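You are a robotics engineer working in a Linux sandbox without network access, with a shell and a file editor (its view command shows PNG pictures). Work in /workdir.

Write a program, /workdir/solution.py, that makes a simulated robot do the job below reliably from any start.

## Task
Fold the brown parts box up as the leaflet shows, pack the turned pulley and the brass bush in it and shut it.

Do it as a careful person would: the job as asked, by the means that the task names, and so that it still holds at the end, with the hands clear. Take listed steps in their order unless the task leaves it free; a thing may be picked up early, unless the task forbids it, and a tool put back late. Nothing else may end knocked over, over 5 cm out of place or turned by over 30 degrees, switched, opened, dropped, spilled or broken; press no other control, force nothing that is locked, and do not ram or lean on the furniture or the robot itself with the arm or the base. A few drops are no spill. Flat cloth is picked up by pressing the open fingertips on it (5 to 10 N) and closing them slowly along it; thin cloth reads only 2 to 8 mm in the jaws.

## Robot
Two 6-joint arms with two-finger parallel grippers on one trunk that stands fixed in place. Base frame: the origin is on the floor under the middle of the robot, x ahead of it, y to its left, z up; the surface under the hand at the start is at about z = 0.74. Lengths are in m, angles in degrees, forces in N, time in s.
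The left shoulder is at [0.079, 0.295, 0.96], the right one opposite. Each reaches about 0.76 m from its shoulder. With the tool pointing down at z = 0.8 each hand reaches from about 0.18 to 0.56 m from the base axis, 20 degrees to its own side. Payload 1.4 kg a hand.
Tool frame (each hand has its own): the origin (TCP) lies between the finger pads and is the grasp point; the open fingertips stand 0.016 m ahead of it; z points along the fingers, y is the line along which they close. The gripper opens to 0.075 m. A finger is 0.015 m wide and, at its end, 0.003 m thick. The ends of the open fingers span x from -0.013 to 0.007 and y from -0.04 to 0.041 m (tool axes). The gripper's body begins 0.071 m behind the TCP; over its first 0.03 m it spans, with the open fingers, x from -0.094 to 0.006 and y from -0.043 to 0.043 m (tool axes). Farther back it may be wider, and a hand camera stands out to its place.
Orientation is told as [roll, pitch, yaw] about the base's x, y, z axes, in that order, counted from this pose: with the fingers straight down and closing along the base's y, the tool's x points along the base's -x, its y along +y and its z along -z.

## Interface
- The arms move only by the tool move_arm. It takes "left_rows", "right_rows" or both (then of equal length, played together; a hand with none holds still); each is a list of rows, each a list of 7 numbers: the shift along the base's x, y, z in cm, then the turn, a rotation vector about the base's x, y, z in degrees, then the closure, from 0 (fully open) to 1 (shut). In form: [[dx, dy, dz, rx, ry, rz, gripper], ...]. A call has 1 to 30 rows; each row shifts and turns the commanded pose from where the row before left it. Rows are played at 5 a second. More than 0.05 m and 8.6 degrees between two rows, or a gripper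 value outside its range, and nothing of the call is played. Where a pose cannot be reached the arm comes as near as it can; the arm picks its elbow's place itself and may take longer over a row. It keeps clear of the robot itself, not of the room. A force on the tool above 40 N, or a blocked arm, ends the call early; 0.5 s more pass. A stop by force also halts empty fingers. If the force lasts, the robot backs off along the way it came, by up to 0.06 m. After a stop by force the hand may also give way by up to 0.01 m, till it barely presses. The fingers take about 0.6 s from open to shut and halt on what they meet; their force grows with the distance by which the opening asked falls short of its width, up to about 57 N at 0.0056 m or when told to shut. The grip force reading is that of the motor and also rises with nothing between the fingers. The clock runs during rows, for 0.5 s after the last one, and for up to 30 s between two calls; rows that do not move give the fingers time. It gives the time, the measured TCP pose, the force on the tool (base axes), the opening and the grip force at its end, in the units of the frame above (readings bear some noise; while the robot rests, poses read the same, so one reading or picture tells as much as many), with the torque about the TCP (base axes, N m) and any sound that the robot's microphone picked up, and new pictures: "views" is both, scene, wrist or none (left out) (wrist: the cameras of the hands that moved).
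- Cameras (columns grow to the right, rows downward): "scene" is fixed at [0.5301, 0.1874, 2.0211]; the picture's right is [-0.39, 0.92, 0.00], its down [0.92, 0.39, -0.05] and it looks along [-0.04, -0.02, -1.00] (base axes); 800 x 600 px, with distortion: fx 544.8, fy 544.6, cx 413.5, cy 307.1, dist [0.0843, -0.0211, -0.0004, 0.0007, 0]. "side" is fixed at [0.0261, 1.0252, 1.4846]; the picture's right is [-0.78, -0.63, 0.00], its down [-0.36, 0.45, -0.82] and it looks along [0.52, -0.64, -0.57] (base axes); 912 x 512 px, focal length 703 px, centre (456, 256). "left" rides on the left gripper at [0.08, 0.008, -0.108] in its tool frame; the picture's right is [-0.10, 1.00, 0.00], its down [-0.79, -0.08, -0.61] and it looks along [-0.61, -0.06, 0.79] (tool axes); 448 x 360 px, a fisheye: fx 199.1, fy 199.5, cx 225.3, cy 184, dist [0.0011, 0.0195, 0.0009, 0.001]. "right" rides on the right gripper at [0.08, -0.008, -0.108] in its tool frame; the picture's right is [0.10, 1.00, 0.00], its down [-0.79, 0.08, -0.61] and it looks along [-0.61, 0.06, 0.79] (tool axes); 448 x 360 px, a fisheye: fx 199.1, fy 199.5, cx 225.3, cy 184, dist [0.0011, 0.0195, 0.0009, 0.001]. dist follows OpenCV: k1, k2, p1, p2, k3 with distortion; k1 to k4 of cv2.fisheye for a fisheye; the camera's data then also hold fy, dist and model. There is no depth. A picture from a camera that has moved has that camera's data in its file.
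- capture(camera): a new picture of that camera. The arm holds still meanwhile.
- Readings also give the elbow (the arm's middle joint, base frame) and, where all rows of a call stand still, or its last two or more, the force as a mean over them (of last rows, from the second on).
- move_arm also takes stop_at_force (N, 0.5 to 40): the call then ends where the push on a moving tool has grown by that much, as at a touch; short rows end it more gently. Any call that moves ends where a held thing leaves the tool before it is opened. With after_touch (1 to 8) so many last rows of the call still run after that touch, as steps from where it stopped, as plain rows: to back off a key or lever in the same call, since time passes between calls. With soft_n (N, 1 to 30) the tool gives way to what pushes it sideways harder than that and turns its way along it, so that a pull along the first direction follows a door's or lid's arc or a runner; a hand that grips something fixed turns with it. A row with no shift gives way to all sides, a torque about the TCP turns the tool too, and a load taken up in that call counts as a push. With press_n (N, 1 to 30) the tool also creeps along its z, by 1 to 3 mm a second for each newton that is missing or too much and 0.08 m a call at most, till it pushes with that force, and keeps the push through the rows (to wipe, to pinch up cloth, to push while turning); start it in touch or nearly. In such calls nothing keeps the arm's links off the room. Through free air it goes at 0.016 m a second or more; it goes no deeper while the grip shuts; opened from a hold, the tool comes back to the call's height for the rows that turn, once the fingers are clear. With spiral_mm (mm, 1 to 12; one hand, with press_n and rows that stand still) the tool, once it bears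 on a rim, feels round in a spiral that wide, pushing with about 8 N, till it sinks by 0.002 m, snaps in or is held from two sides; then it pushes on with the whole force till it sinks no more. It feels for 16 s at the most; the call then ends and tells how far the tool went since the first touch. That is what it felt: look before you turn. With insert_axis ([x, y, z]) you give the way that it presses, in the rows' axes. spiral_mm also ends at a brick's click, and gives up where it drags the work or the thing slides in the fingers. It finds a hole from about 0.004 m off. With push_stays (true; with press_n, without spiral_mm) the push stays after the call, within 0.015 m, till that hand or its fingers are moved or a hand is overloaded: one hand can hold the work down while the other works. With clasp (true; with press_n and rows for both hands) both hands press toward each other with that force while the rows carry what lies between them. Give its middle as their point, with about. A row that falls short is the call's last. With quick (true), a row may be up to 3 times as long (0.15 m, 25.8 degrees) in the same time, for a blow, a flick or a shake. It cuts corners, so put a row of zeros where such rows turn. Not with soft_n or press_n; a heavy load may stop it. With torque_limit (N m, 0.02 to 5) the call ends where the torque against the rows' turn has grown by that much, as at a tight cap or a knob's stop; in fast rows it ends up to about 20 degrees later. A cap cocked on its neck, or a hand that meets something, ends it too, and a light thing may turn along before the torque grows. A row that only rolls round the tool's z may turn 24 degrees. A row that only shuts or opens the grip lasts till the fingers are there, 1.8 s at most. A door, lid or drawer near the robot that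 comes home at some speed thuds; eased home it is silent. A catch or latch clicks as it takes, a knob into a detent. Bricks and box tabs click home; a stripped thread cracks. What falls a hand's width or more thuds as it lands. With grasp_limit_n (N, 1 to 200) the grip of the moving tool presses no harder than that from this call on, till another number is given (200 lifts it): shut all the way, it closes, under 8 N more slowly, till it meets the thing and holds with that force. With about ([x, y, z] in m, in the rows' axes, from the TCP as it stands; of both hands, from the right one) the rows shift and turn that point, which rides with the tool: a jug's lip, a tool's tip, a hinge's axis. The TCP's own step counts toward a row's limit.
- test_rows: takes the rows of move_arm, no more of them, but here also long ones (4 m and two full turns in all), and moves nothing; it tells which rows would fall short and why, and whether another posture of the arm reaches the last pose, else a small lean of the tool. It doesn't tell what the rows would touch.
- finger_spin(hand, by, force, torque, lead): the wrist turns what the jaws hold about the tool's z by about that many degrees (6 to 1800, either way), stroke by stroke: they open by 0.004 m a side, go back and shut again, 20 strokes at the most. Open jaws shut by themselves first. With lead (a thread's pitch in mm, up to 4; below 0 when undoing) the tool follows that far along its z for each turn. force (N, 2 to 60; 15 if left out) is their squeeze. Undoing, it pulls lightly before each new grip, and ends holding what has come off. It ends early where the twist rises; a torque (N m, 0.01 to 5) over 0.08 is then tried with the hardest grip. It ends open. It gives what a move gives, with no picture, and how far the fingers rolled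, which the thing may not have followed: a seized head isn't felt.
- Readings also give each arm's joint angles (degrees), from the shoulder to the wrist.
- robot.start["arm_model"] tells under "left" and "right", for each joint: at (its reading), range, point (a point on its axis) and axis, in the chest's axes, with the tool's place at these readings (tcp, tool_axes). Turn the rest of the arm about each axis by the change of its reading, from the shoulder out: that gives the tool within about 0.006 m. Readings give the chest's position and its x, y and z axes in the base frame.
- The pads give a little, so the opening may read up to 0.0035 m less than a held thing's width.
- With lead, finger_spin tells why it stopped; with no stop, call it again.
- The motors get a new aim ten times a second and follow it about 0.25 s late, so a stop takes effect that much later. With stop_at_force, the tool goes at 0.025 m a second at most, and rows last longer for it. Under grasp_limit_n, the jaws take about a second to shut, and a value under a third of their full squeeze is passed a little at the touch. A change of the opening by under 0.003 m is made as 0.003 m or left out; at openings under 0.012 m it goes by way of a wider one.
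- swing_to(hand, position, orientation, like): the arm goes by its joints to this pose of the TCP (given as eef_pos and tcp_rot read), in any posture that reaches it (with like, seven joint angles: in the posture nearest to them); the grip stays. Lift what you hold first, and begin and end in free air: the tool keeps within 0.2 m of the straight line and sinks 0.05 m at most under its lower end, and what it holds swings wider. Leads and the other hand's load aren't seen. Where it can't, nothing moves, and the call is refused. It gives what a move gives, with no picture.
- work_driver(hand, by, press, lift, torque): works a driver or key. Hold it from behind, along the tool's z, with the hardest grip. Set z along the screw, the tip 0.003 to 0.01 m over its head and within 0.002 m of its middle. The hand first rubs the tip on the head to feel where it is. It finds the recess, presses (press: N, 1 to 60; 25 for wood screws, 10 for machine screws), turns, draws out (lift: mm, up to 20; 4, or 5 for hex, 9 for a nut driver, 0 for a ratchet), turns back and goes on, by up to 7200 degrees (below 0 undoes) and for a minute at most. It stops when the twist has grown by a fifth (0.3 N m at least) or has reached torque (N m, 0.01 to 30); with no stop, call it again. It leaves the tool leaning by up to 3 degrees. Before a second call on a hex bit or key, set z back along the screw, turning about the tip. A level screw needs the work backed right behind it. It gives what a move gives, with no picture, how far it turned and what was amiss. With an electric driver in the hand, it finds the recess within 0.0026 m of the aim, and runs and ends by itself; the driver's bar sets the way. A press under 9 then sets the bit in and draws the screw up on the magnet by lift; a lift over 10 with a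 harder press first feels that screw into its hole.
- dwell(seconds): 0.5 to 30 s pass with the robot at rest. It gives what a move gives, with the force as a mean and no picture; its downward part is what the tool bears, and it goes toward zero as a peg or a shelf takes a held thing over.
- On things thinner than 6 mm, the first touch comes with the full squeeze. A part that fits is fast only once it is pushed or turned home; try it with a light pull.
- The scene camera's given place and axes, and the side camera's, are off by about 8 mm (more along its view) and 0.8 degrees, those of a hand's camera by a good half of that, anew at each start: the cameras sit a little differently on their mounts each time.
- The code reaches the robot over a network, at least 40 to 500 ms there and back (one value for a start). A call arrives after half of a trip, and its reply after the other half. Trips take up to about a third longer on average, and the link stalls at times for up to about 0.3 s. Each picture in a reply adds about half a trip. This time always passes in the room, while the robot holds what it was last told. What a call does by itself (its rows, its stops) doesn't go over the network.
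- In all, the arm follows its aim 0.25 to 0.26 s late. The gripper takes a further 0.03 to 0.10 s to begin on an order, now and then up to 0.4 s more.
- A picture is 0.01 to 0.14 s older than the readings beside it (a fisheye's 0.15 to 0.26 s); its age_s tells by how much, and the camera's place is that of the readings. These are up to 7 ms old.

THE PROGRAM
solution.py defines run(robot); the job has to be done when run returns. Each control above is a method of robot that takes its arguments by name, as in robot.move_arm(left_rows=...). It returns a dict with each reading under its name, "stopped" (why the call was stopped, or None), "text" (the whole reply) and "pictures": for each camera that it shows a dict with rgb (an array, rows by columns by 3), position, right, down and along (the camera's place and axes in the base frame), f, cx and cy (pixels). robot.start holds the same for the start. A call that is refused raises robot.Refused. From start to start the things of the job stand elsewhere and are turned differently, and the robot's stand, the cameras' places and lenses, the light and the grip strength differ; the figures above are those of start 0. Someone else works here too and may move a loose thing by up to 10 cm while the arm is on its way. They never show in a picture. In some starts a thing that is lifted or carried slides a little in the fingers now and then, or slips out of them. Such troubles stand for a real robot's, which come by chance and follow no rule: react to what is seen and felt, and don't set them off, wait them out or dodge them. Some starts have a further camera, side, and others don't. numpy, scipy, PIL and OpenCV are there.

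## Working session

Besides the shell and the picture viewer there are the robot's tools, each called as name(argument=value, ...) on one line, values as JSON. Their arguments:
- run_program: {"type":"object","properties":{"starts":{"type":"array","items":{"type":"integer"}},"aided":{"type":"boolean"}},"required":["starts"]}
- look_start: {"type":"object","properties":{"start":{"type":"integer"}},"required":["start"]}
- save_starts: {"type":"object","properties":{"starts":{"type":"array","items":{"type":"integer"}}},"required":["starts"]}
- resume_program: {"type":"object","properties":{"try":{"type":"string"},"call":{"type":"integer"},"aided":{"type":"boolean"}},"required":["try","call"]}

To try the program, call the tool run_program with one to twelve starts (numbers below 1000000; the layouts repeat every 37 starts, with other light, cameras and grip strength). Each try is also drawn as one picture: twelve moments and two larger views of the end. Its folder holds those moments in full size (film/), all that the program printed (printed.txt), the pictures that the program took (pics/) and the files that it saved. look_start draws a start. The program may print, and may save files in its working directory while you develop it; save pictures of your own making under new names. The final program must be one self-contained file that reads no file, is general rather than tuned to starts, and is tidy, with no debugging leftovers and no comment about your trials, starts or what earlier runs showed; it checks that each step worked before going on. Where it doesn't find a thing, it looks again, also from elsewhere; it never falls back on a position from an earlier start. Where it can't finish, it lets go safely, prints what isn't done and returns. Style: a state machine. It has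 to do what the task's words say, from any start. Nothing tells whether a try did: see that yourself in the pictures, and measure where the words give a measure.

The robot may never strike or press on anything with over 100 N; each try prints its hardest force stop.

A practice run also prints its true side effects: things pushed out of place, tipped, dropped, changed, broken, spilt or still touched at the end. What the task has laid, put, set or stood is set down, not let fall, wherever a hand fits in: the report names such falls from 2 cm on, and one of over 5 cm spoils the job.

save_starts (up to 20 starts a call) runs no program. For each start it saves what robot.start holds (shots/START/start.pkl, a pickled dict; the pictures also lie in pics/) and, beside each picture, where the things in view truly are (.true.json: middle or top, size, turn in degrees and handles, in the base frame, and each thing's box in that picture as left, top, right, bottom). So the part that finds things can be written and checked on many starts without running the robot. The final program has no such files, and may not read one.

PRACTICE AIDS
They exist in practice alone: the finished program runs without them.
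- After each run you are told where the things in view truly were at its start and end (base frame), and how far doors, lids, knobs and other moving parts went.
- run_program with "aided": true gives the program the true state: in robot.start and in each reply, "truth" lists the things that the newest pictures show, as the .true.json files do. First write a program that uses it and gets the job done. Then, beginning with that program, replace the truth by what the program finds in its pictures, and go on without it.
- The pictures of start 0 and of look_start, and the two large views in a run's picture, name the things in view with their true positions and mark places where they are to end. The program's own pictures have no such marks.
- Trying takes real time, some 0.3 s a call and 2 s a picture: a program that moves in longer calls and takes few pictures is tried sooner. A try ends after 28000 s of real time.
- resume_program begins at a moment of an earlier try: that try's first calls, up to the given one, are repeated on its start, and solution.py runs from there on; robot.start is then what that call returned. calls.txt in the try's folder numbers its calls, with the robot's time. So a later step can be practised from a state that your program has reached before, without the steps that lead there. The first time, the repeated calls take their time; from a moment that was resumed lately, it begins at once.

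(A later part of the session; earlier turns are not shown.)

```bash
cd /workdir; ls w | head -100; w/sm 12 2>&1 | tail -80
```

```text
__pycache__
blank0.png
cal10.pkl
cam.py
cf2.py
cf3.py
cf4.py
cfg.py
cfg_coll.py
cfg_full.py
clear_states.json
collfit.py
core.py
dbg.py
dry.py
dry2.py
dry3.py
dryall
ed.py
fit.py
geo.py
gl
gl2
leaf.py
leaf0.png
leafall.py
leaflets.json
leafmap.py
lib.py
m.png
o
oo
ops.py
prog.py
r1.py
r2.py
r3.py
r4.py
r5.py
r6.py
r7.py
r8.py
rect.py
reg.py
scenes0.png
scenes1.png
scenes2.png
scenes3.png
sides.py
sm
solution_134.py
sv.py
t1.py
t10.py
t11.py
t12.py
t2.py
t20.py
t21.py
t21b.py
t22.py
t23.py
t24.py
t25.py
t26.py
t27.py
t28.py
t3.py
t30.py
t31.py
t32.py
t33.py
t34.py
t35.py
t36.py
t4.py
t40.py
t41.py
t5.py
t6.py
t7.py
t8.py
t9.py
top.py
top0.png
top1.png
137_start3922 last check_lid push 2 carry 6 seat 1 FAIL 2 676 1435.4 real 1241 s cpu 94 s
    373 back_wall SETBACK the jaws have missed the front wall @ back_wall:2086 >[352.0 -53.0 -1.0] lfe90 rfe90 fw90 wt84 iw95
    388 back_wall SETBACK the jaws have missed the front wall @ back_wall:2086 >[352.0 -44.0 -1.0] tilt1 wt87 iw92
    403 back_wall SETBACK the jaws have missed the front wall @ back_wall:2086 >[352.0 -37.0 -0.9]
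    418 back_wall STOPPED stopped in row 5 (right hand): the held thing left the tool 
    419 back_wall SETBACK the jaws have missed the front wall @ back_wall:2086 >[352.0 -28.0 -1.2] wt88 iw91
    444 back_wall SETBACK the jaws have missed the front wall @ back_wall:2086 >[347.0 -61.0 -0.9] ls90
137_start3923 last check_lid push 2 carry 5 seat 1 FAIL 0 600 1305.4 real 1149 s cpu 87 s
    56 clear STOPPED stopped in row 7 (right hand): the held thing left the tool 
    56 clear SETBACK the part slipped out of the fingers @ clear:1943 put_aside:1827 set_down:1813 move:919 play:895 >p[319.0 -361.0 8.0] b[399.0 -147.0 9.0]
137_start3924 last back_wall push 5 carry 2 seat 1 FAIL 0 483 1089.4 real 968 s cpu 72 s
    400 back_wall SETBACK the jaws have missed the front wall @ back_wall:2086 >[360.0 -51.0 0.5] ls90 rs90 lfe90 rfe90 fw90 wt84 iw95
    415 back_wall SETBACK the jaws have missed the front wall @ back_wall:2086 >[360.0 -42.0 0.2] wt86 iw94
    430 back_wall SETBACK the jaws have missed the front wall @ back_wall:2086 >[360.0 -38.0 0.5] wt89 iw90
    445 back_wall SETBACK the jaws have missed the front wall @ back_wall:2086 >[360.0 -34.0 0.5]
    460 back_wall SETBACK the jaws have missed the front wall @ back_wall:2086 >[360.0 -28.0 0.3]
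    475 back_wall SETBACK the jaws have missed the front wall @ back_wall:2086 >[360.0 -22.0 0.2] wt90 iw89
137_start3927 last check_lid push 2 carry 6 seat 2 FAIL 0 655 1523.8 real 1253 s cpu 89 s
    56 clear STOPPED stopped in row 4 (right hand): the held thing left the tool 
    56 clear SETBACK the part slipped out of the fingers @ clear:1943 put_aside:1827 set_down:1813 move:919 play:895 >p[513.0 -269.0 8.0] b[316.0 -332.0 9.0]
    583 pack STOPPED stopped in row 6 (right hand): the held thing left the tool 
    583 pack SETBACK the part slipped out of the fingers @ pack:2191 set_down:1812 move:919 play:895 >fl59 p[313.0 -77.0 11.0] b[329.0 -366.0 9.0]
137_start3931 last check_lid push 2 carry 5 seat 1 FAIL 0 589 1350.0 real 1196 s cpu 86 s
137_start3933 last check_lid push 3 carry 6 seat 1 FAIL 1 651 1542.8 real 1283 s cpu 93 s
    53 clear STOPPED stopped in row 3 (right hand): the held thing left the tool 
    460 wings_and_flap SETBACK the left wing has sprung back @ wings_and_flap:2110 >bw37 l0 lw56 rw94
    476 wings_and_flap SETBACK the left hand has missed the card @ wings_and_flap:2109 turn_in:2122 pinch_card:1599 >l18 lw79
137_start3935 last check_lid push 2 carry 6 seat 1 FAIL 0 663 1414.1 real 1223 s cpu 91 s
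    55 clear STOPPED stopped in row 2 (right hand): the force on the tool passed its limit at 40 N (the readings are from after the stop) 
    55 clear SETBACK stopped in row 2 (right hand): the force on the tool passed its limit at 40 N (the readings are from after the stop) @ clear:1943 put_aside:1827 set_down:1812 mov >p[323.0 -363.0 8.0] b[334.0 -186.0 12.0]
    57 clear STOPPED stopped in row 4 (right hand): the force on the tool changed by as much as was asked; the commanded pose now lies on the row's line, as far along as the tool got 
    472 wings_and_flap SETBACK the left wing has sprung back @ wings_and_flap:2110 >[423.0 -66.0 -9.5] bw39 l0 fl-8 lw55 rw93
    488 wings_and_flap SETBACK the left hand has missed the card @ wings_and_flap:2109 turn_in:2122 pinch_card:1599 >[424.0 -64.0 -9.4] l5 lw75
137_start3945 last back_wall push 3 carry 2 seat 1 FAIL 0 467 1137.9 real 954 s cpu 68 s
    384 back_wall SETBACK the jaws have missed the front wall @ back_wall:2086 >[362.0 -48.0 1.3] ls90 rs90 lfe90 rfe90 fw90 wt85 iw94
    399 back_wall SETBACK the jaws have missed the front wall @ back_wall:2086 >[362.0 -41.0 1.3]
    414 back_wall SETBACK the jaws have missed the front wall @ back_wall:2086 >[362.0 -36.0 0.9] wt87 iw92
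    429 back_wall SETBACK the jaws have missed the front wall @ back_wall:2086 >[362.0 -30.0 0.7]
    444 back_wall SETBACK the jaws have missed the front wall @ back_wall:2086 >[362.0 -24.0 0.7] wt88 iw91
    459 back_wall SETBACK the jaws have missed the front wall @ back_wall:2086 >[362.0 -19.0 0.5]
137_start3951 last back_wall push 2 carry 6 seat 2 FAIL 0 600 1562.3 real 1232 s cpu 78 s
    53 clear STOPPED stopped in row 4 (right hand): the held thing left the tool 
    413 back_wall SETBACK the back wall does not stay up @ back_wall:2102 >iw99
    453 back_wall SETBACK the back wall does not stay up @ back_wall:2102 >[287.0 0.0 -2.8] wt86 iw93
    483 back_wall SETBACK the back wall does not stay up @ back_wall:2102 >bw0 fl1 lw-13
    523 back_wall SETBACK the back wall does not stay up @ back_wall:2102 >
    563 back_wall SETBACK the back wall does not stay up @ back_wall:2102 >[287.0 2.0 -2.5] wt86 iw93 bw-0 l23
    593 back_wall SETBACK the back wall does not stay up @ back_wall:2102 >tilt1 lw-14
137_start3954 last check_lid push 2 carry 7 seat 3 FAIL 5 698 1524.0 real 1289 s cpu 96 s
    56 clear STOPPED stopped in row 6 (right hand): the held thing left the tool 
    56 clear SETBACK the part slipped out of the fingers @ clear:1943 put_aside:1827 set_down:1813 move:919 play:895 >p[503.0 -322.0 8.0] b[252.0 -241.0 9.0]
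    292 ears SETBACK the left hand cannot turn the left back ear @ ears:1969 turn_ear:1679 >[368.0 -3.0 -90.5]
    305 ears SETBACK the left hand cannot turn the left back ear @ ears:1969 turn_ear:1679 >
137_start3955 last back_wall push 2 carry 1 seat 2 FAIL 0 470 1014.3 real 931 s cpu 66 s
    387 back_wall SETBACK the jaws have missed the front wall @ back_wall:2086 >[354.0 -56.0 -0.2] lfe90 rfe90 fw90 wt83 iw97
    402 back_wall SETBACK the jaws have missed the front wall @ back_wall:2086 >[354.0 -52.0 0.3] wt84 iw95
    417 back_wall SETBACK the jaws have missed the front wall @ back_wall:2086 >[355.0 -47.0 -0.0]
    432 back_wall SETBACK the jaws have missed the front wall @ back_wall:2086 >[355.0 -41.0 -0.3] ls89 wt86 iw94
    447 back_wall SETBACK the jaws have missed the front wall @ back_wall:2086 >[354.0 -36.0 0.0]
    462 back_wall SETBACK the jaws have missed the front wall @ back_wall:2086 >[354.0 -31.0 -0.2] wt87 iw93
137_start3957 last check_lid push 5 carry 5 seat 1 FAIL 1 616 1406.0 real 1209 s cpu 91 s
```

```bash
cd /workdir; wc -l src/*.py; cat src/j_job.py
```

```text
   206 src/a_base.py
   211 src/b_arm.py
   216 src/c_view.py
   201 src/d_track.py
   166 src/e_rig.py
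   222 src/f_poses.py
   222 src/g_plan.py
   385 src/h_hands.py
   457 src/j_job.py
  2286 total
# ---------------------------------------------------------------- the job

class Job(Hands):
    """A state machine: each state does one step, checks it and names the next state. After a setback the hands
    back off and the state begins again from what is seen."""

    TRIES = 6
    AFTER_SETBACK = dict.fromkeys(('shut', 'press', 'reopen'), 'check_lid')
    GOALS = {'survey': 'the box is not folded, the parts are not packed and the box is not shut',
             'pack': 'the parts are not both packed and the box is not shut',
             'check_lid': 'the box is not shut'}
    # Postures over the blank: x, y, z, tilt, spin and lean.
    CALIBRATION = ((0, 0, 130, 0, 0, 0), (-40, 40, 90, -15, 50, 15), (-40, -40, 70, 20, 70, -15),
                   (30, 0, 60, 25, -20, 25), (0, 50, 60, -10, -70, -25), (-60, -40, 60, 15, -50, 0),
                   (0, 0, 60, 30, 0, -25))

    def __init__(self, robot):
        super().__init__(robot)
        self.views = [View(robot.start['pictures'][hand], self.arms[hand]) for hand in HANDS]
        self.tries, self.undone = Counter(), self.GOALS['survey']

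    def run(self, state='survey'):
        while state != 'done':
            self.undone = self.GOALS.get(state, self.undone)
            self.tries[state] += 1
            if self.tries[state] > self.TRIES:
                print(f'Stopped at the step "{state}": {self.undone}.')
                return
            try:
                state = self.enter(state)
            except (Setback, self.rig.robot.Refused) as setback:
                print(f'{state}: {setback}')
                self.back_off()
                if isinstance(setback, NoWay) and self.station and self.tries[state] > 1:
                    self.planner.shun(self.station, self.box.place)
                state = self.AFTER_SETBACK.get(state, state)
        print('The box is folded, packed and shut.')

    def enter(self, state):
        return getattr(self, state)()

    def back_off(self):
        """Lets go of everything and takes the hands out of the way."""
        for hand, arm in self.arms.items():
            if self.rig.carrying and hand == 'right' and arm.opening > 20:
                with suppress(Setback):
                    pose = arm.measured()
                    self.rig.move(hand, [raised(pose, 4 - pose.at[2], opening=0, step=5)], stop_at_force=8)
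        self.rig.carrying = False
        for hand, arm in self.arms.items():
            with suppress(Setback):
                pose = arm.measured()
                opening = pose.opening + 14 if arm.aim.opening < pose.opening - .8 else pose.opening
                self.rig.move(hand, [pose._replace(opening=min(opening, FULL_OPENING))], rest=3, grasp_limit_n=200)
        low = [hand for hand, arm in self.arms.items() if arm.aimed().at[2] < 160]
        for step, waiting in (self.withdraw, low), (self.rig.resync, list(HANDS)), (self.park, list(HANDS)):
            for hand in HANDS * 2:
                if hand in waiting:
                    with suppress(Setback):
                        step(hand)
                        waiting.remove(hand)

    # -------- getting ready

    def survey(self):
        """Looks at the table from high up and finds the flat blank."""
        def lookout(arm, heading, radius):
            return outward(arm, vec(*arm.root[:2], 290) + about_z(heading)[:, 0] * radius, 16, opening=0)

        for hand, arm in self.arms.items():
            self.rig.move(hand, [lookout(arm, azimuth(arm, arm.aimed().at), 260)])
        for heading, radius in (20, 200), (-35, 220):
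            for side, (hand, arm) in zip((1, -1), self.arms.items()):
                self.rig.fly(hand, lookout(arm, side * heading, radius), 3)
                self.views.append(self.view(hand))
        for self.box.place in self.box.search(self.views + [View(self.rig.picture('scene'))]):
            if sum(self.box.locate(view.refresh(), calibrate=True) for view in self.views[::-1]) >= 2:
                self.room.draw([view.refresh() for view in self.views], self.box.place)
                return 'calibrate'
        self.box.place = None
        raise Setback('the flat blank is nowhere to be seen')

    def study_blank(self, rounds):
        """Looks at the flat blank in many postures, from which the arms' errors follow."""
        for hand in HANDS:
            side = 1 if hand == 'left' else -1
            self.park(other(hand))
            for x, y, z, tilt, spin, lean in rounds:
                at = vec(*self.box.place[:2]) + (x, side * (y + 30), z)
                with suppress(NoWay):
                    self.fly(hand, self.viewpoint(hand, at, (tilt, tilt + 12), side * spin, side * lean), 3)
                    self.views.append(self.view(hand))
                    self.box.locate(self.views[-1], calibrate=True)
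            if self.box.lessons[hand] < 3:
                raise Setback(f'the {hand} camera does not see the blank well')

    def calibrate(self):
        self.study_blank(self.CALIBRATION[:4])
        self.room.draw([view.refresh() for view in self.views], self.box.place)
        self.planner = Planner(self.rig, self.room)
        return 'clear'

    def clear(self):
        """Finds the parts and sets them down where the folding won't sweep them away."""
        views = [view for view in self.views[::-1] if view.arm.hand == 'right']
        for part in PARTS:
            seen = (self.spot_part(view, part, vec(400, -120), 280) for view in views)
            if part.name not in self.parts and (at := next((at for at in seen if at is not None), None)) is not None:
                self.parts[part.name] = at
        area = self.planner.work_area(self.box.place)
        for part in PARTS:
            at = self.parts[part.name] if part.name in self.parts else self.find(part)
            if area.query(at)[0] < 60 or self.planner.reach('right', at, PACKING_TILT) < 10:
                self.put_aside(part, area)
        return 'place'

    def place(self):
        self.park('right')
        self.look('left')
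        self.bring_to('sides')
        self.study_blank(self.CALIBRATION[1:])
        return 'sides'

    # -------- the leaflet's steps

    def sides(self):
        for hand, fold in SIDES.items():
            if self.box.angles[fold.name] < 81:
                self.bring_to('sides')
                if self.fold_over(hand, fold) < 81:
                    raise Setback(f'the {fold.name} does not stand')
                self.box.angles.update({f'{hand} {end} ear': -20 for end in END_NAME.values()})
        return 'ears'

    def ears(self):
        for ear in EARS:
            name = ear_name(*ear)
            if self.box.angles[name] < EAR_IN:
                self.bring_to(name)
                if self.turn_ear(*ear) < EAR_IN - 15:
                    raise Setback(f'the {name} has sprung back')
        self.park(*HANDS)
        return 'front_wall'

    def front_angles(self):
        """The angles of the front wall, and of the inner wall against it."""
        wall, top, inner = (self.box.angles[name] for name in ROLLED)
        return wall, top + inner

    def look_at_front(self):
        guesses = [dict(zip(ROLLED, (wall, min(bend, 45), max(bend - 45, 0))))
                   for wall in range(0, 90, 10) for bend in range(0, 130, 15)]
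        self.look('right', guesses + [ROLLED], vec(-70, -110, 150))
        return self.front_angles()

    def front_wall(self):
        """Lifts the front wall and the inner wall off the table, so that the jaws get round them."""
        self.bring_to('front')
        self.park('right')
        self.hold('left', INNER_WALL.holder, INNER_WALL.holding)
        if self.front_angles()[1] < 25:
            self.approach('right', INNER_WALL.beyond(10, 0))
            self.poke('right', INNER_WALL, INNER_WALL.end, INNER_WALL.thrust, 4)
            self.box.angles['wall top'] = 41
            if self.look_at_front()[1] < 25:
                raise Setback('the inner wall is still flat')
        wall = self.front_angles()[0]
        if wall < 35:
            fold = FRONT_WALL
            self.fly('right', self.above('right', in_world(self.box.place, FRONT_START), 88))
            self.go('right', FRONT_START, rest=1)
            if wall < 10:
                self.go('right', *CURL, rest=1)
                self.rig.wait(5)
            self.go('right', fold.beyond(25, 15, fold.lean, step=10), fold.beyond(15, 4.5, fold.lean), rest=1)
            self.go('right', fold.beyond(0, 4.5, fold.lean),
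                    *(fold.push(angle, 14) for angle in np.linspace(18, fold.end, 10)), rest=1)
            self.rig.wait(8)
            self.go('right', fold.push(70, 14, 0), fold.push(55, 14, 0), fold.push(45, 14, 0, 15),
                    fold.beyond(30, 45, fold.lean))
            self.box.angles['front wall'] = springs_back_to(86)
            if self.look_at_front()[0] < 35:
                raise Setback('the front wall does not stay up')
        self.withdraw('left')
        return 'roll'

    def roll(self):
        """Rolls the inner wall over the ears and presses its tabs into their slots."""
        if self.tries['roll'] > 1 and self.look_at_front()[0] < 35:
            return 'front_wall'
        self.bring_to('front')
        self.hold('left', ROLL_HOLDER)
        if self.box.angles['front wall'] < 80:
            self.roll_inner_wall()
        else:
            self.approach('right', OVER_THE_ROLL, 80)
            self.go('right', OVER_THE_ROLL, astride(9, 36), rest=1)
        for _ in range(5):
            if 'click' not in self.rig.heard:
                self.seat_tabs()
        self.go('right', astride(90, 24)._replace(step=15))
        self.let_go('left')
        if self.look_at_front()[0] < 80 or 'click' not in self.rig.heard:
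            raise Setback('the tabs have not clicked home')
        self.box.angles.update(ROLLED)
        return 'back_wall'

    def roll_inner_wall(self):
        """The inner wall first rides on the ears and drags them in. Eased off, it lets them spring back."""
        def follows(poses):
            for pose in poses:
                self.go('right', pose)
            return self.tip('right')[2] < poses[-1].at[2] + 15

        entry, self.rig.heard = roll(35, 20, 30, 55, load=0), ''
        self.fly('right', in_world(self.box.place, shifted(entry, 0, -20, 70)))
        self.go('right', entry._replace(step=15), rest=1)
        if not (follows(ROLL_UP) and any(follows(ROLL_OVER) for _ in range(3)) and follows(ROLL_DOWN)):
            raise Setback('the inner wall has jammed on the ears')
        self.go('right', astride(28, 28, 3), astride(20, 33, 2), astride(9, 36), rest=1)
        self.box.angles.update(ROLLED)

    def seat_tabs(self):
        """A hard pinch drags the tabs to their slots; a light one lets the rear pad take the inner wall down."""
        for opening in 30, 26, 22, 18, 14, 8, 0:
            self.go('right', astride(9, opening), rest=3)
        if self.arms['right'].opening < 4 and 'click' not in self.rig.heard:
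            raise Setback('the jaws have missed the rolled wall')
        self.press_down((8, 18))
        self.go('right', astride(22, 24), rest=1)
        self.go('right', astride(22, 0), rest=5, grasp_limit_n=10)
        self.press_down((5, 10, 14, 18, 22) if self.arms['right'].opening < 12 else ())

    def press_down(self, forces):
        """Pushes the pinched wall down till both tabs click, and opens the jaws."""
        for force in forces:
            if self.rig.heard.count('click') < 2 and self.tip('right')[2] > 6:
                self.go('right', astride(self.tip('right')[2] - 2, 0, force=-force * Z), rest=2)
        height = self.tip('right')[2]
        self.go('right', astride(height, 0), rest=1)
        self.go('right', astride(height, 24), rest=2, grasp_limit_n=200)

    def look_at_back_wall(self):
        self.look('left', between({'back wall': (0, 56)}), vec(-120, 80, 200))
        return self.box.angles['back wall']

    def back_wall(self):
        """Tips the box forward by its front wall to get the left fingers under the lid, and pushes that up."""
        wall = self.look_at_back_wall() if self.tries['back_wall'] > 1 else 0
        push = partial(lid_push, lid=0, edge=FLAP_EDGE)
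        self.bring_to('back wall')
        self.park('left')
        self.approach('right', astride(35, 30), 70)
        self.go('right', astride(35, 30), rest=1)
        self.go('right', ON_THE_ROLL, rest=3)
        if not 5 < self.arms['right'].opening < 14:
            raise Setback('the jaws have missed the front wall')
        entry = push(wall - 8, gap=5) if wall > 10 else UNDER_THE_FLAP
        self.fly('left', in_world(self.box.place, shifted(entry, 0, 35, 60)))
        self.go('left', shifted(entry, 0, 35, 0), rest=1)
        self.go('right', *(tipped(ON_THE_ROLL, angle) for angle in (6, 12, 18)), rest=2)
        self.go('left', entry, rest=1)
        self.go('right', *(tipped(ON_THE_ROLL, angle) for angle in (12, 6, 0)), ON_THE_ROLL._replace(force=-12 * Z))
        self.go('left', *(push(angle, force=.6) for angle in sweep(max(wall, 8), WALL_UP + 6, 8)), rest=1)
        self.rig.wait(8)
        self.go('left', *(push(angle) for angle in (80, 70, 60, 50)), push(45, gap=25))
        self.box.angles['back wall'] = WALL_AT_REST
        self.withdraw('left')
        self.go('right', ON_THE_ROLL, rest=1)
        self.go('right', astride(35, 24), rest=2)
        self.let_go('right')
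        if self.look_at_back_wall() < 30:
            raise Setback('the back wall does not stay up')
        return 'wings_and_flap'

    def wings_and_flap(self):
        for turn in TURNS:
            if self.box.angles[turn.name] < turn.rest - 18:
                self.bring_to(turn.name)
                if self.turn_in(turn) < turn.rest - 18:
                    raise Setback(f'the {turn.name} has sprung back')
        return 'pack'

    def turn_in(self, turn):
        """Turns a wing or the flap past its place, and looks at the result."""
        start, grip = self.box.angles[turn.name], partial(turn.grip, self.box.angles['back wall'])
        way = [angle for angle in sweep(start, turn.end, 5) if self.reaches('left', grip(angle))]
        if not way or way[0] != start or way[-1] < turn.end - 8:
            raise NoWay(f'the left hand cannot turn the {turn.name}')
        self.hold_wall_top()
        self.approach('left', grip(start, 55, 45), 40)
        self.go('left', grip(start, 55, 45), grip(start, 55))
        self.pinch_card('left', grip(start))
        self.go('left', *map(grip, way), rest=1)
        self.rig.wait(8)
        self.box.angles[turn.name] = turn.rest
        self.go('left', *map(grip, sweep(way[-1], turn.rest, 7)))
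        self.go('left', grip(turn.rest, 30), rest=1)
        self.go('left', grip(turn.rest, 30, 45))
        self.let_go('right')
        guesses = between({'flap': (-16, 0), 'back wall': (24, 48), turn.name: (0, 112)}, 8)
        self.look('left', guesses, vec(55 + turn.point[0] / 4, 110, 200))
        return self.box.angles[turn.name]

    def look_at_lid(self):
        """The angles of the back wall and the lid."""
        guesses = [{**guess, 'flap': flap} for guess in between({'back wall': (0, 96), 'lid': (0, 96)}, 8)
                   for flap in (28, 52, 88)]
        self.look('left', guesses, vec(-120, 80, 200))
        return self.box.angles['back wall'], self.box.angles['lid']

    def hold_wall_top(self):
        """Holds the box down by its front wall, which leaves the lid room to come over."""
        self.park('left')
        for shift in 0, -4:
            self.hold('right', shifted(TOP_HOLDER, 0, shift, 0), vec(0, 6, -22), 60)
            if self.tip('right')[1] < TOP_HOLDER.at[1] + shift + 5:
                return
            self.withdraw('right')
        raise Setback('the right hand slips off the front wall')

    def lift_lid(self):
        """Lifts the lid and the back wall by the flap, till they stay high enough to be pushed from behind."""
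        wall, lid, flap = (self.box.angles[name] for name in ('back wall', 'lid', 'flap'))
        self.approach('left', flap_pinch(wall, flap, 30, 50, lid), 50)
        self.go('left', flap_pinch(wall, flap, 30, 50, lid), flap_pinch(wall, flap, 30, 0, lid))
        self.pinch_card('left', flap_pinch(wall, flap, 0, 0, lid))
        lifts = [flap_pinch(max(angle, wall + lid / 2), flap, 0) for angle in (10, 20, 26, 35, 43, 50, 55, 60)]
        lifts = [pose for pose in lifts if self.reaches('left', pose)]
        self.go('left', *lifts, rest=1)
        self.rig.wait(6)
        self.go('left', *lifts[:1:-1])
        self.go('left', flap_pinch(26, flap, 30))
        self.go('left', flap_pinch(26, flap, 30, 50))
        self.box.angles.update({'back wall': 18, 'lid': 0})

    def raise_back_wall(self):
        """Pushes the lid from behind till the back wall stands."""
        if self.box.angles['back wall'] < 25:
            self.lift_lid()
        wall, lid = self.box.angles['back wall'], max(0, self.box.angles['lid'])
        entry = lid_push(wall - 8, lid, gap=5)
        self.fly('left', in_world(self.box.place, shifted(entry, 0, 60, max(0, 80 - entry.at[2]))))
        self.go('left', shifted(entry, 0, 55, 0), entry, rest=1)
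        self.go('left', *(lid_push(angle, lid, .7) for angle in sweep(wall, WALL_UP, 10)), rest=1)
        return lid

    def pack(self):
        """Sets the parts down in the box. One that has slipped into it is taken up again if the fingers fit."""
        self.box.foreign = .2
        for part in PARTS:
            if part.name not in self.packed:
                self.bring_to('lid')
                self.park('left')
                self.look('right')
                at = self.find(part)
                if not self.inside(at) and self.planner.reach('right', at, PACKING_TILT) < 5:
                    self.put_aside(part, cKDTree(self.box.points() * (1, 1, 0)))
                if not self.inside(at) or self.grip_in_box(part):
                    tilt, start = self.pick(part, (PACKING_TILT, 5, 22))
                    slot = -part.slot if any(taken @ part.slot > 0 for taken in self.packed.values()) else part.slot
                    self.set_down(part, start, in_world(self.box.place, part_in_box(part, slot, tilt)), 80)
                    if not self.inside(self.find(part)):
                        raise Setback(f'the {part.name} is not in the box')
                self.packed[part.name] = self.in_box(self.parts.pop(part.name))
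        return 'check_lid'

    def check_lid(self):
        """Sees how far the lid is shut and names what is left to do."""
        self.park('right')
        wall, lid = self.look_at_lid()
        if wall + lid < 170:
            return 'press' if wall + lid > 140 else 'reopen' if lid > 20 else 'shut'
        self.park('left')
        return 'done'

    def shut(self):
        """The left hand brings the lid over and then backs the box; the right one tucks the flap in."""
        self.bring_to('lid')
        self.hold_wall_top()
        lid = self.raise_back_wall()
        self.box.angles.update({'back wall': 60, 'lid': 45})
        if self.tries['shut'] > 1:  # a lid that has been creased before gives way, unless it is pushed near its hinge
            self.go('left', *(lid_push(WALL_UP, lid, 1.5, lower=lower) for lower in (0, 80)), rest=1)
            self.rig.wait(8)
            self.go('left', *(lid_push(WALL_UP, angle, 1.5, lower=lower) for angle, lower in ((20, 78), (28, 40))))
            lid = 34
        self.go('left', *(lid_push(WALL_UP, angle, 1.5) for angle in np.linspace(lid, 46, 6)), rest=1)
        self.go('left', lid_push(WALL_UP, 38, .5), rest=1)
        if self.tip('left')[2] > lid_push(WALL_UP, 38).at[2] + 5:
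            raise Setback('the wings have caught on the ears')
        self.go('right', TOP_HOLDER, shifted(TOP_HOLDER, 0, -4, 5), OFF_THE_TOP)
        self.go('left', *(lid_push(90, angle, 1.5) for angle in (48, 55, 60)), rest=3)
        self.box.angles.update({'back wall': 88, 'lid': 58})
        before = self.box.place
        self.glance('right', between({'lid': (48, 68), 'flap': (24, 64)}))
        if distance(self.box.place, before) > 25:
            raise Setback('the box has slid away')
        flap = self.box.angles['flap']
        self.go('right', BEFORE_TUCK, Tuck(55, flap).front_only(38, 58, 20),
                Tuck(55, flap).front_only(38, 58), Tuck(55, max(68, flap + 8)).front_only(38, 58), rest=1)
        self.go('left', lid_push(90, 60, gap=20), lid_push(90, 60)._replace(at=vec(0, 100, 125)),
                BACKSTOP._replace(at=vec(0, 100, 70)), BACKSTOP._replace(at=vec(0, 85, 14), step=20))
        stop = self.come_down('left', in_world(self.box.place, BACKSTOP), 9)
        self.rig.move('left', [raised(stop, 7), stop._replace(step=4), stop._replace(force=-15 * Z)], rest=1)
        self.tuck()
        self.go('left', BACKSTOP._replace(at=vec(0, 88, 2)), BACKSTOP._replace(at=vec(0, 135, 50)))
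        self.rig.wait(8)
        self.withdraw('right')
        self.box.angles.update({'back wall': 89, 'lid': 91, 'flap': 88})
        return 'check_lid'

    def tuck(self):
        """Bends the flap under, lowers the lid till the flap is behind the front wall, and pushes it home."""
        correction = np.zeros(3)
        bending = [Tuck(lid, flap).front_only(lean, opening) for lid, flap, lean, opening in (
            (54, 72, 36, 58), (53, 80, 32, 54), (52, 90, 28, 50), (52, 100, 25, 46), (53, 110, 24, 42))]
        lowering = [[Tuck(*angles).both() for angles in stage]
                    for stage in ([(55, 116)], [(59, 116), (63, 116)], [(66, 115), (70, 112)])]
        entering = [[Tuck(72, 108).both()]]
        entering += [[Tuck(lid, 90).rear_only(lean, opening, vec(0, *force))] for lid, lean, opening, force in (
            (73, 28, 41, (2, -2)), (75, 22, 43, (1, -3)), (77, 16, 46, (0, -3)), (79, 10, 48, (0, -3)))]
        for number, stage in enumerate([bending, *lowering, *entering]):
            self.go('right', *(pose._replace(at=pose.at + correction) for pose in stage), rest=1)
            lag = stage[-1].at - self.tip('right')
            if number <= len(lowering):
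                correction += np.clip(lag * (0, .5, .5), -3, 3)
        if lag[2] < -6:
            raise Setback('the flap has not gone in')
        self.go('right', *(Tuck(lid, 90).rear_only(lean, opening, -force * Z) for lid, lean, opening, force in (
            (84, 4, 43, 3), (90, 0, 42, 4), (90, 0, 42, 7))), rest=2)

    def press(self):
        """Presses down a lid whose flap is in."""
        self.park('left')
        self.hold('right', ON_THE_LID, -7 * Z)
        self.rig.wait(8)
        self.withdraw('right')
        return 'check_lid'

    def reopen(self):
        """A lid that has been down is too slack for tucking. Laid flat again, it gets its spring back."""
        self.bring_to('lid')
        self.park('left')
        self.approach('right', LAYING_BACK[0], 60)
        self.go('right', *LAYING_BACK, rest=1)
        self.rig.wait(10)
        self.box.angles.update({'back wall': 7, 'lid': 7})
        self.let_go('right')
        if sum(self.look_at_lid()) > 35:
            raise Setback('the lid does not lie flat')
        self.fold_over('left', FLAP)
        return 'check_lid'


def run(robot):
    Job(robot).run()
```

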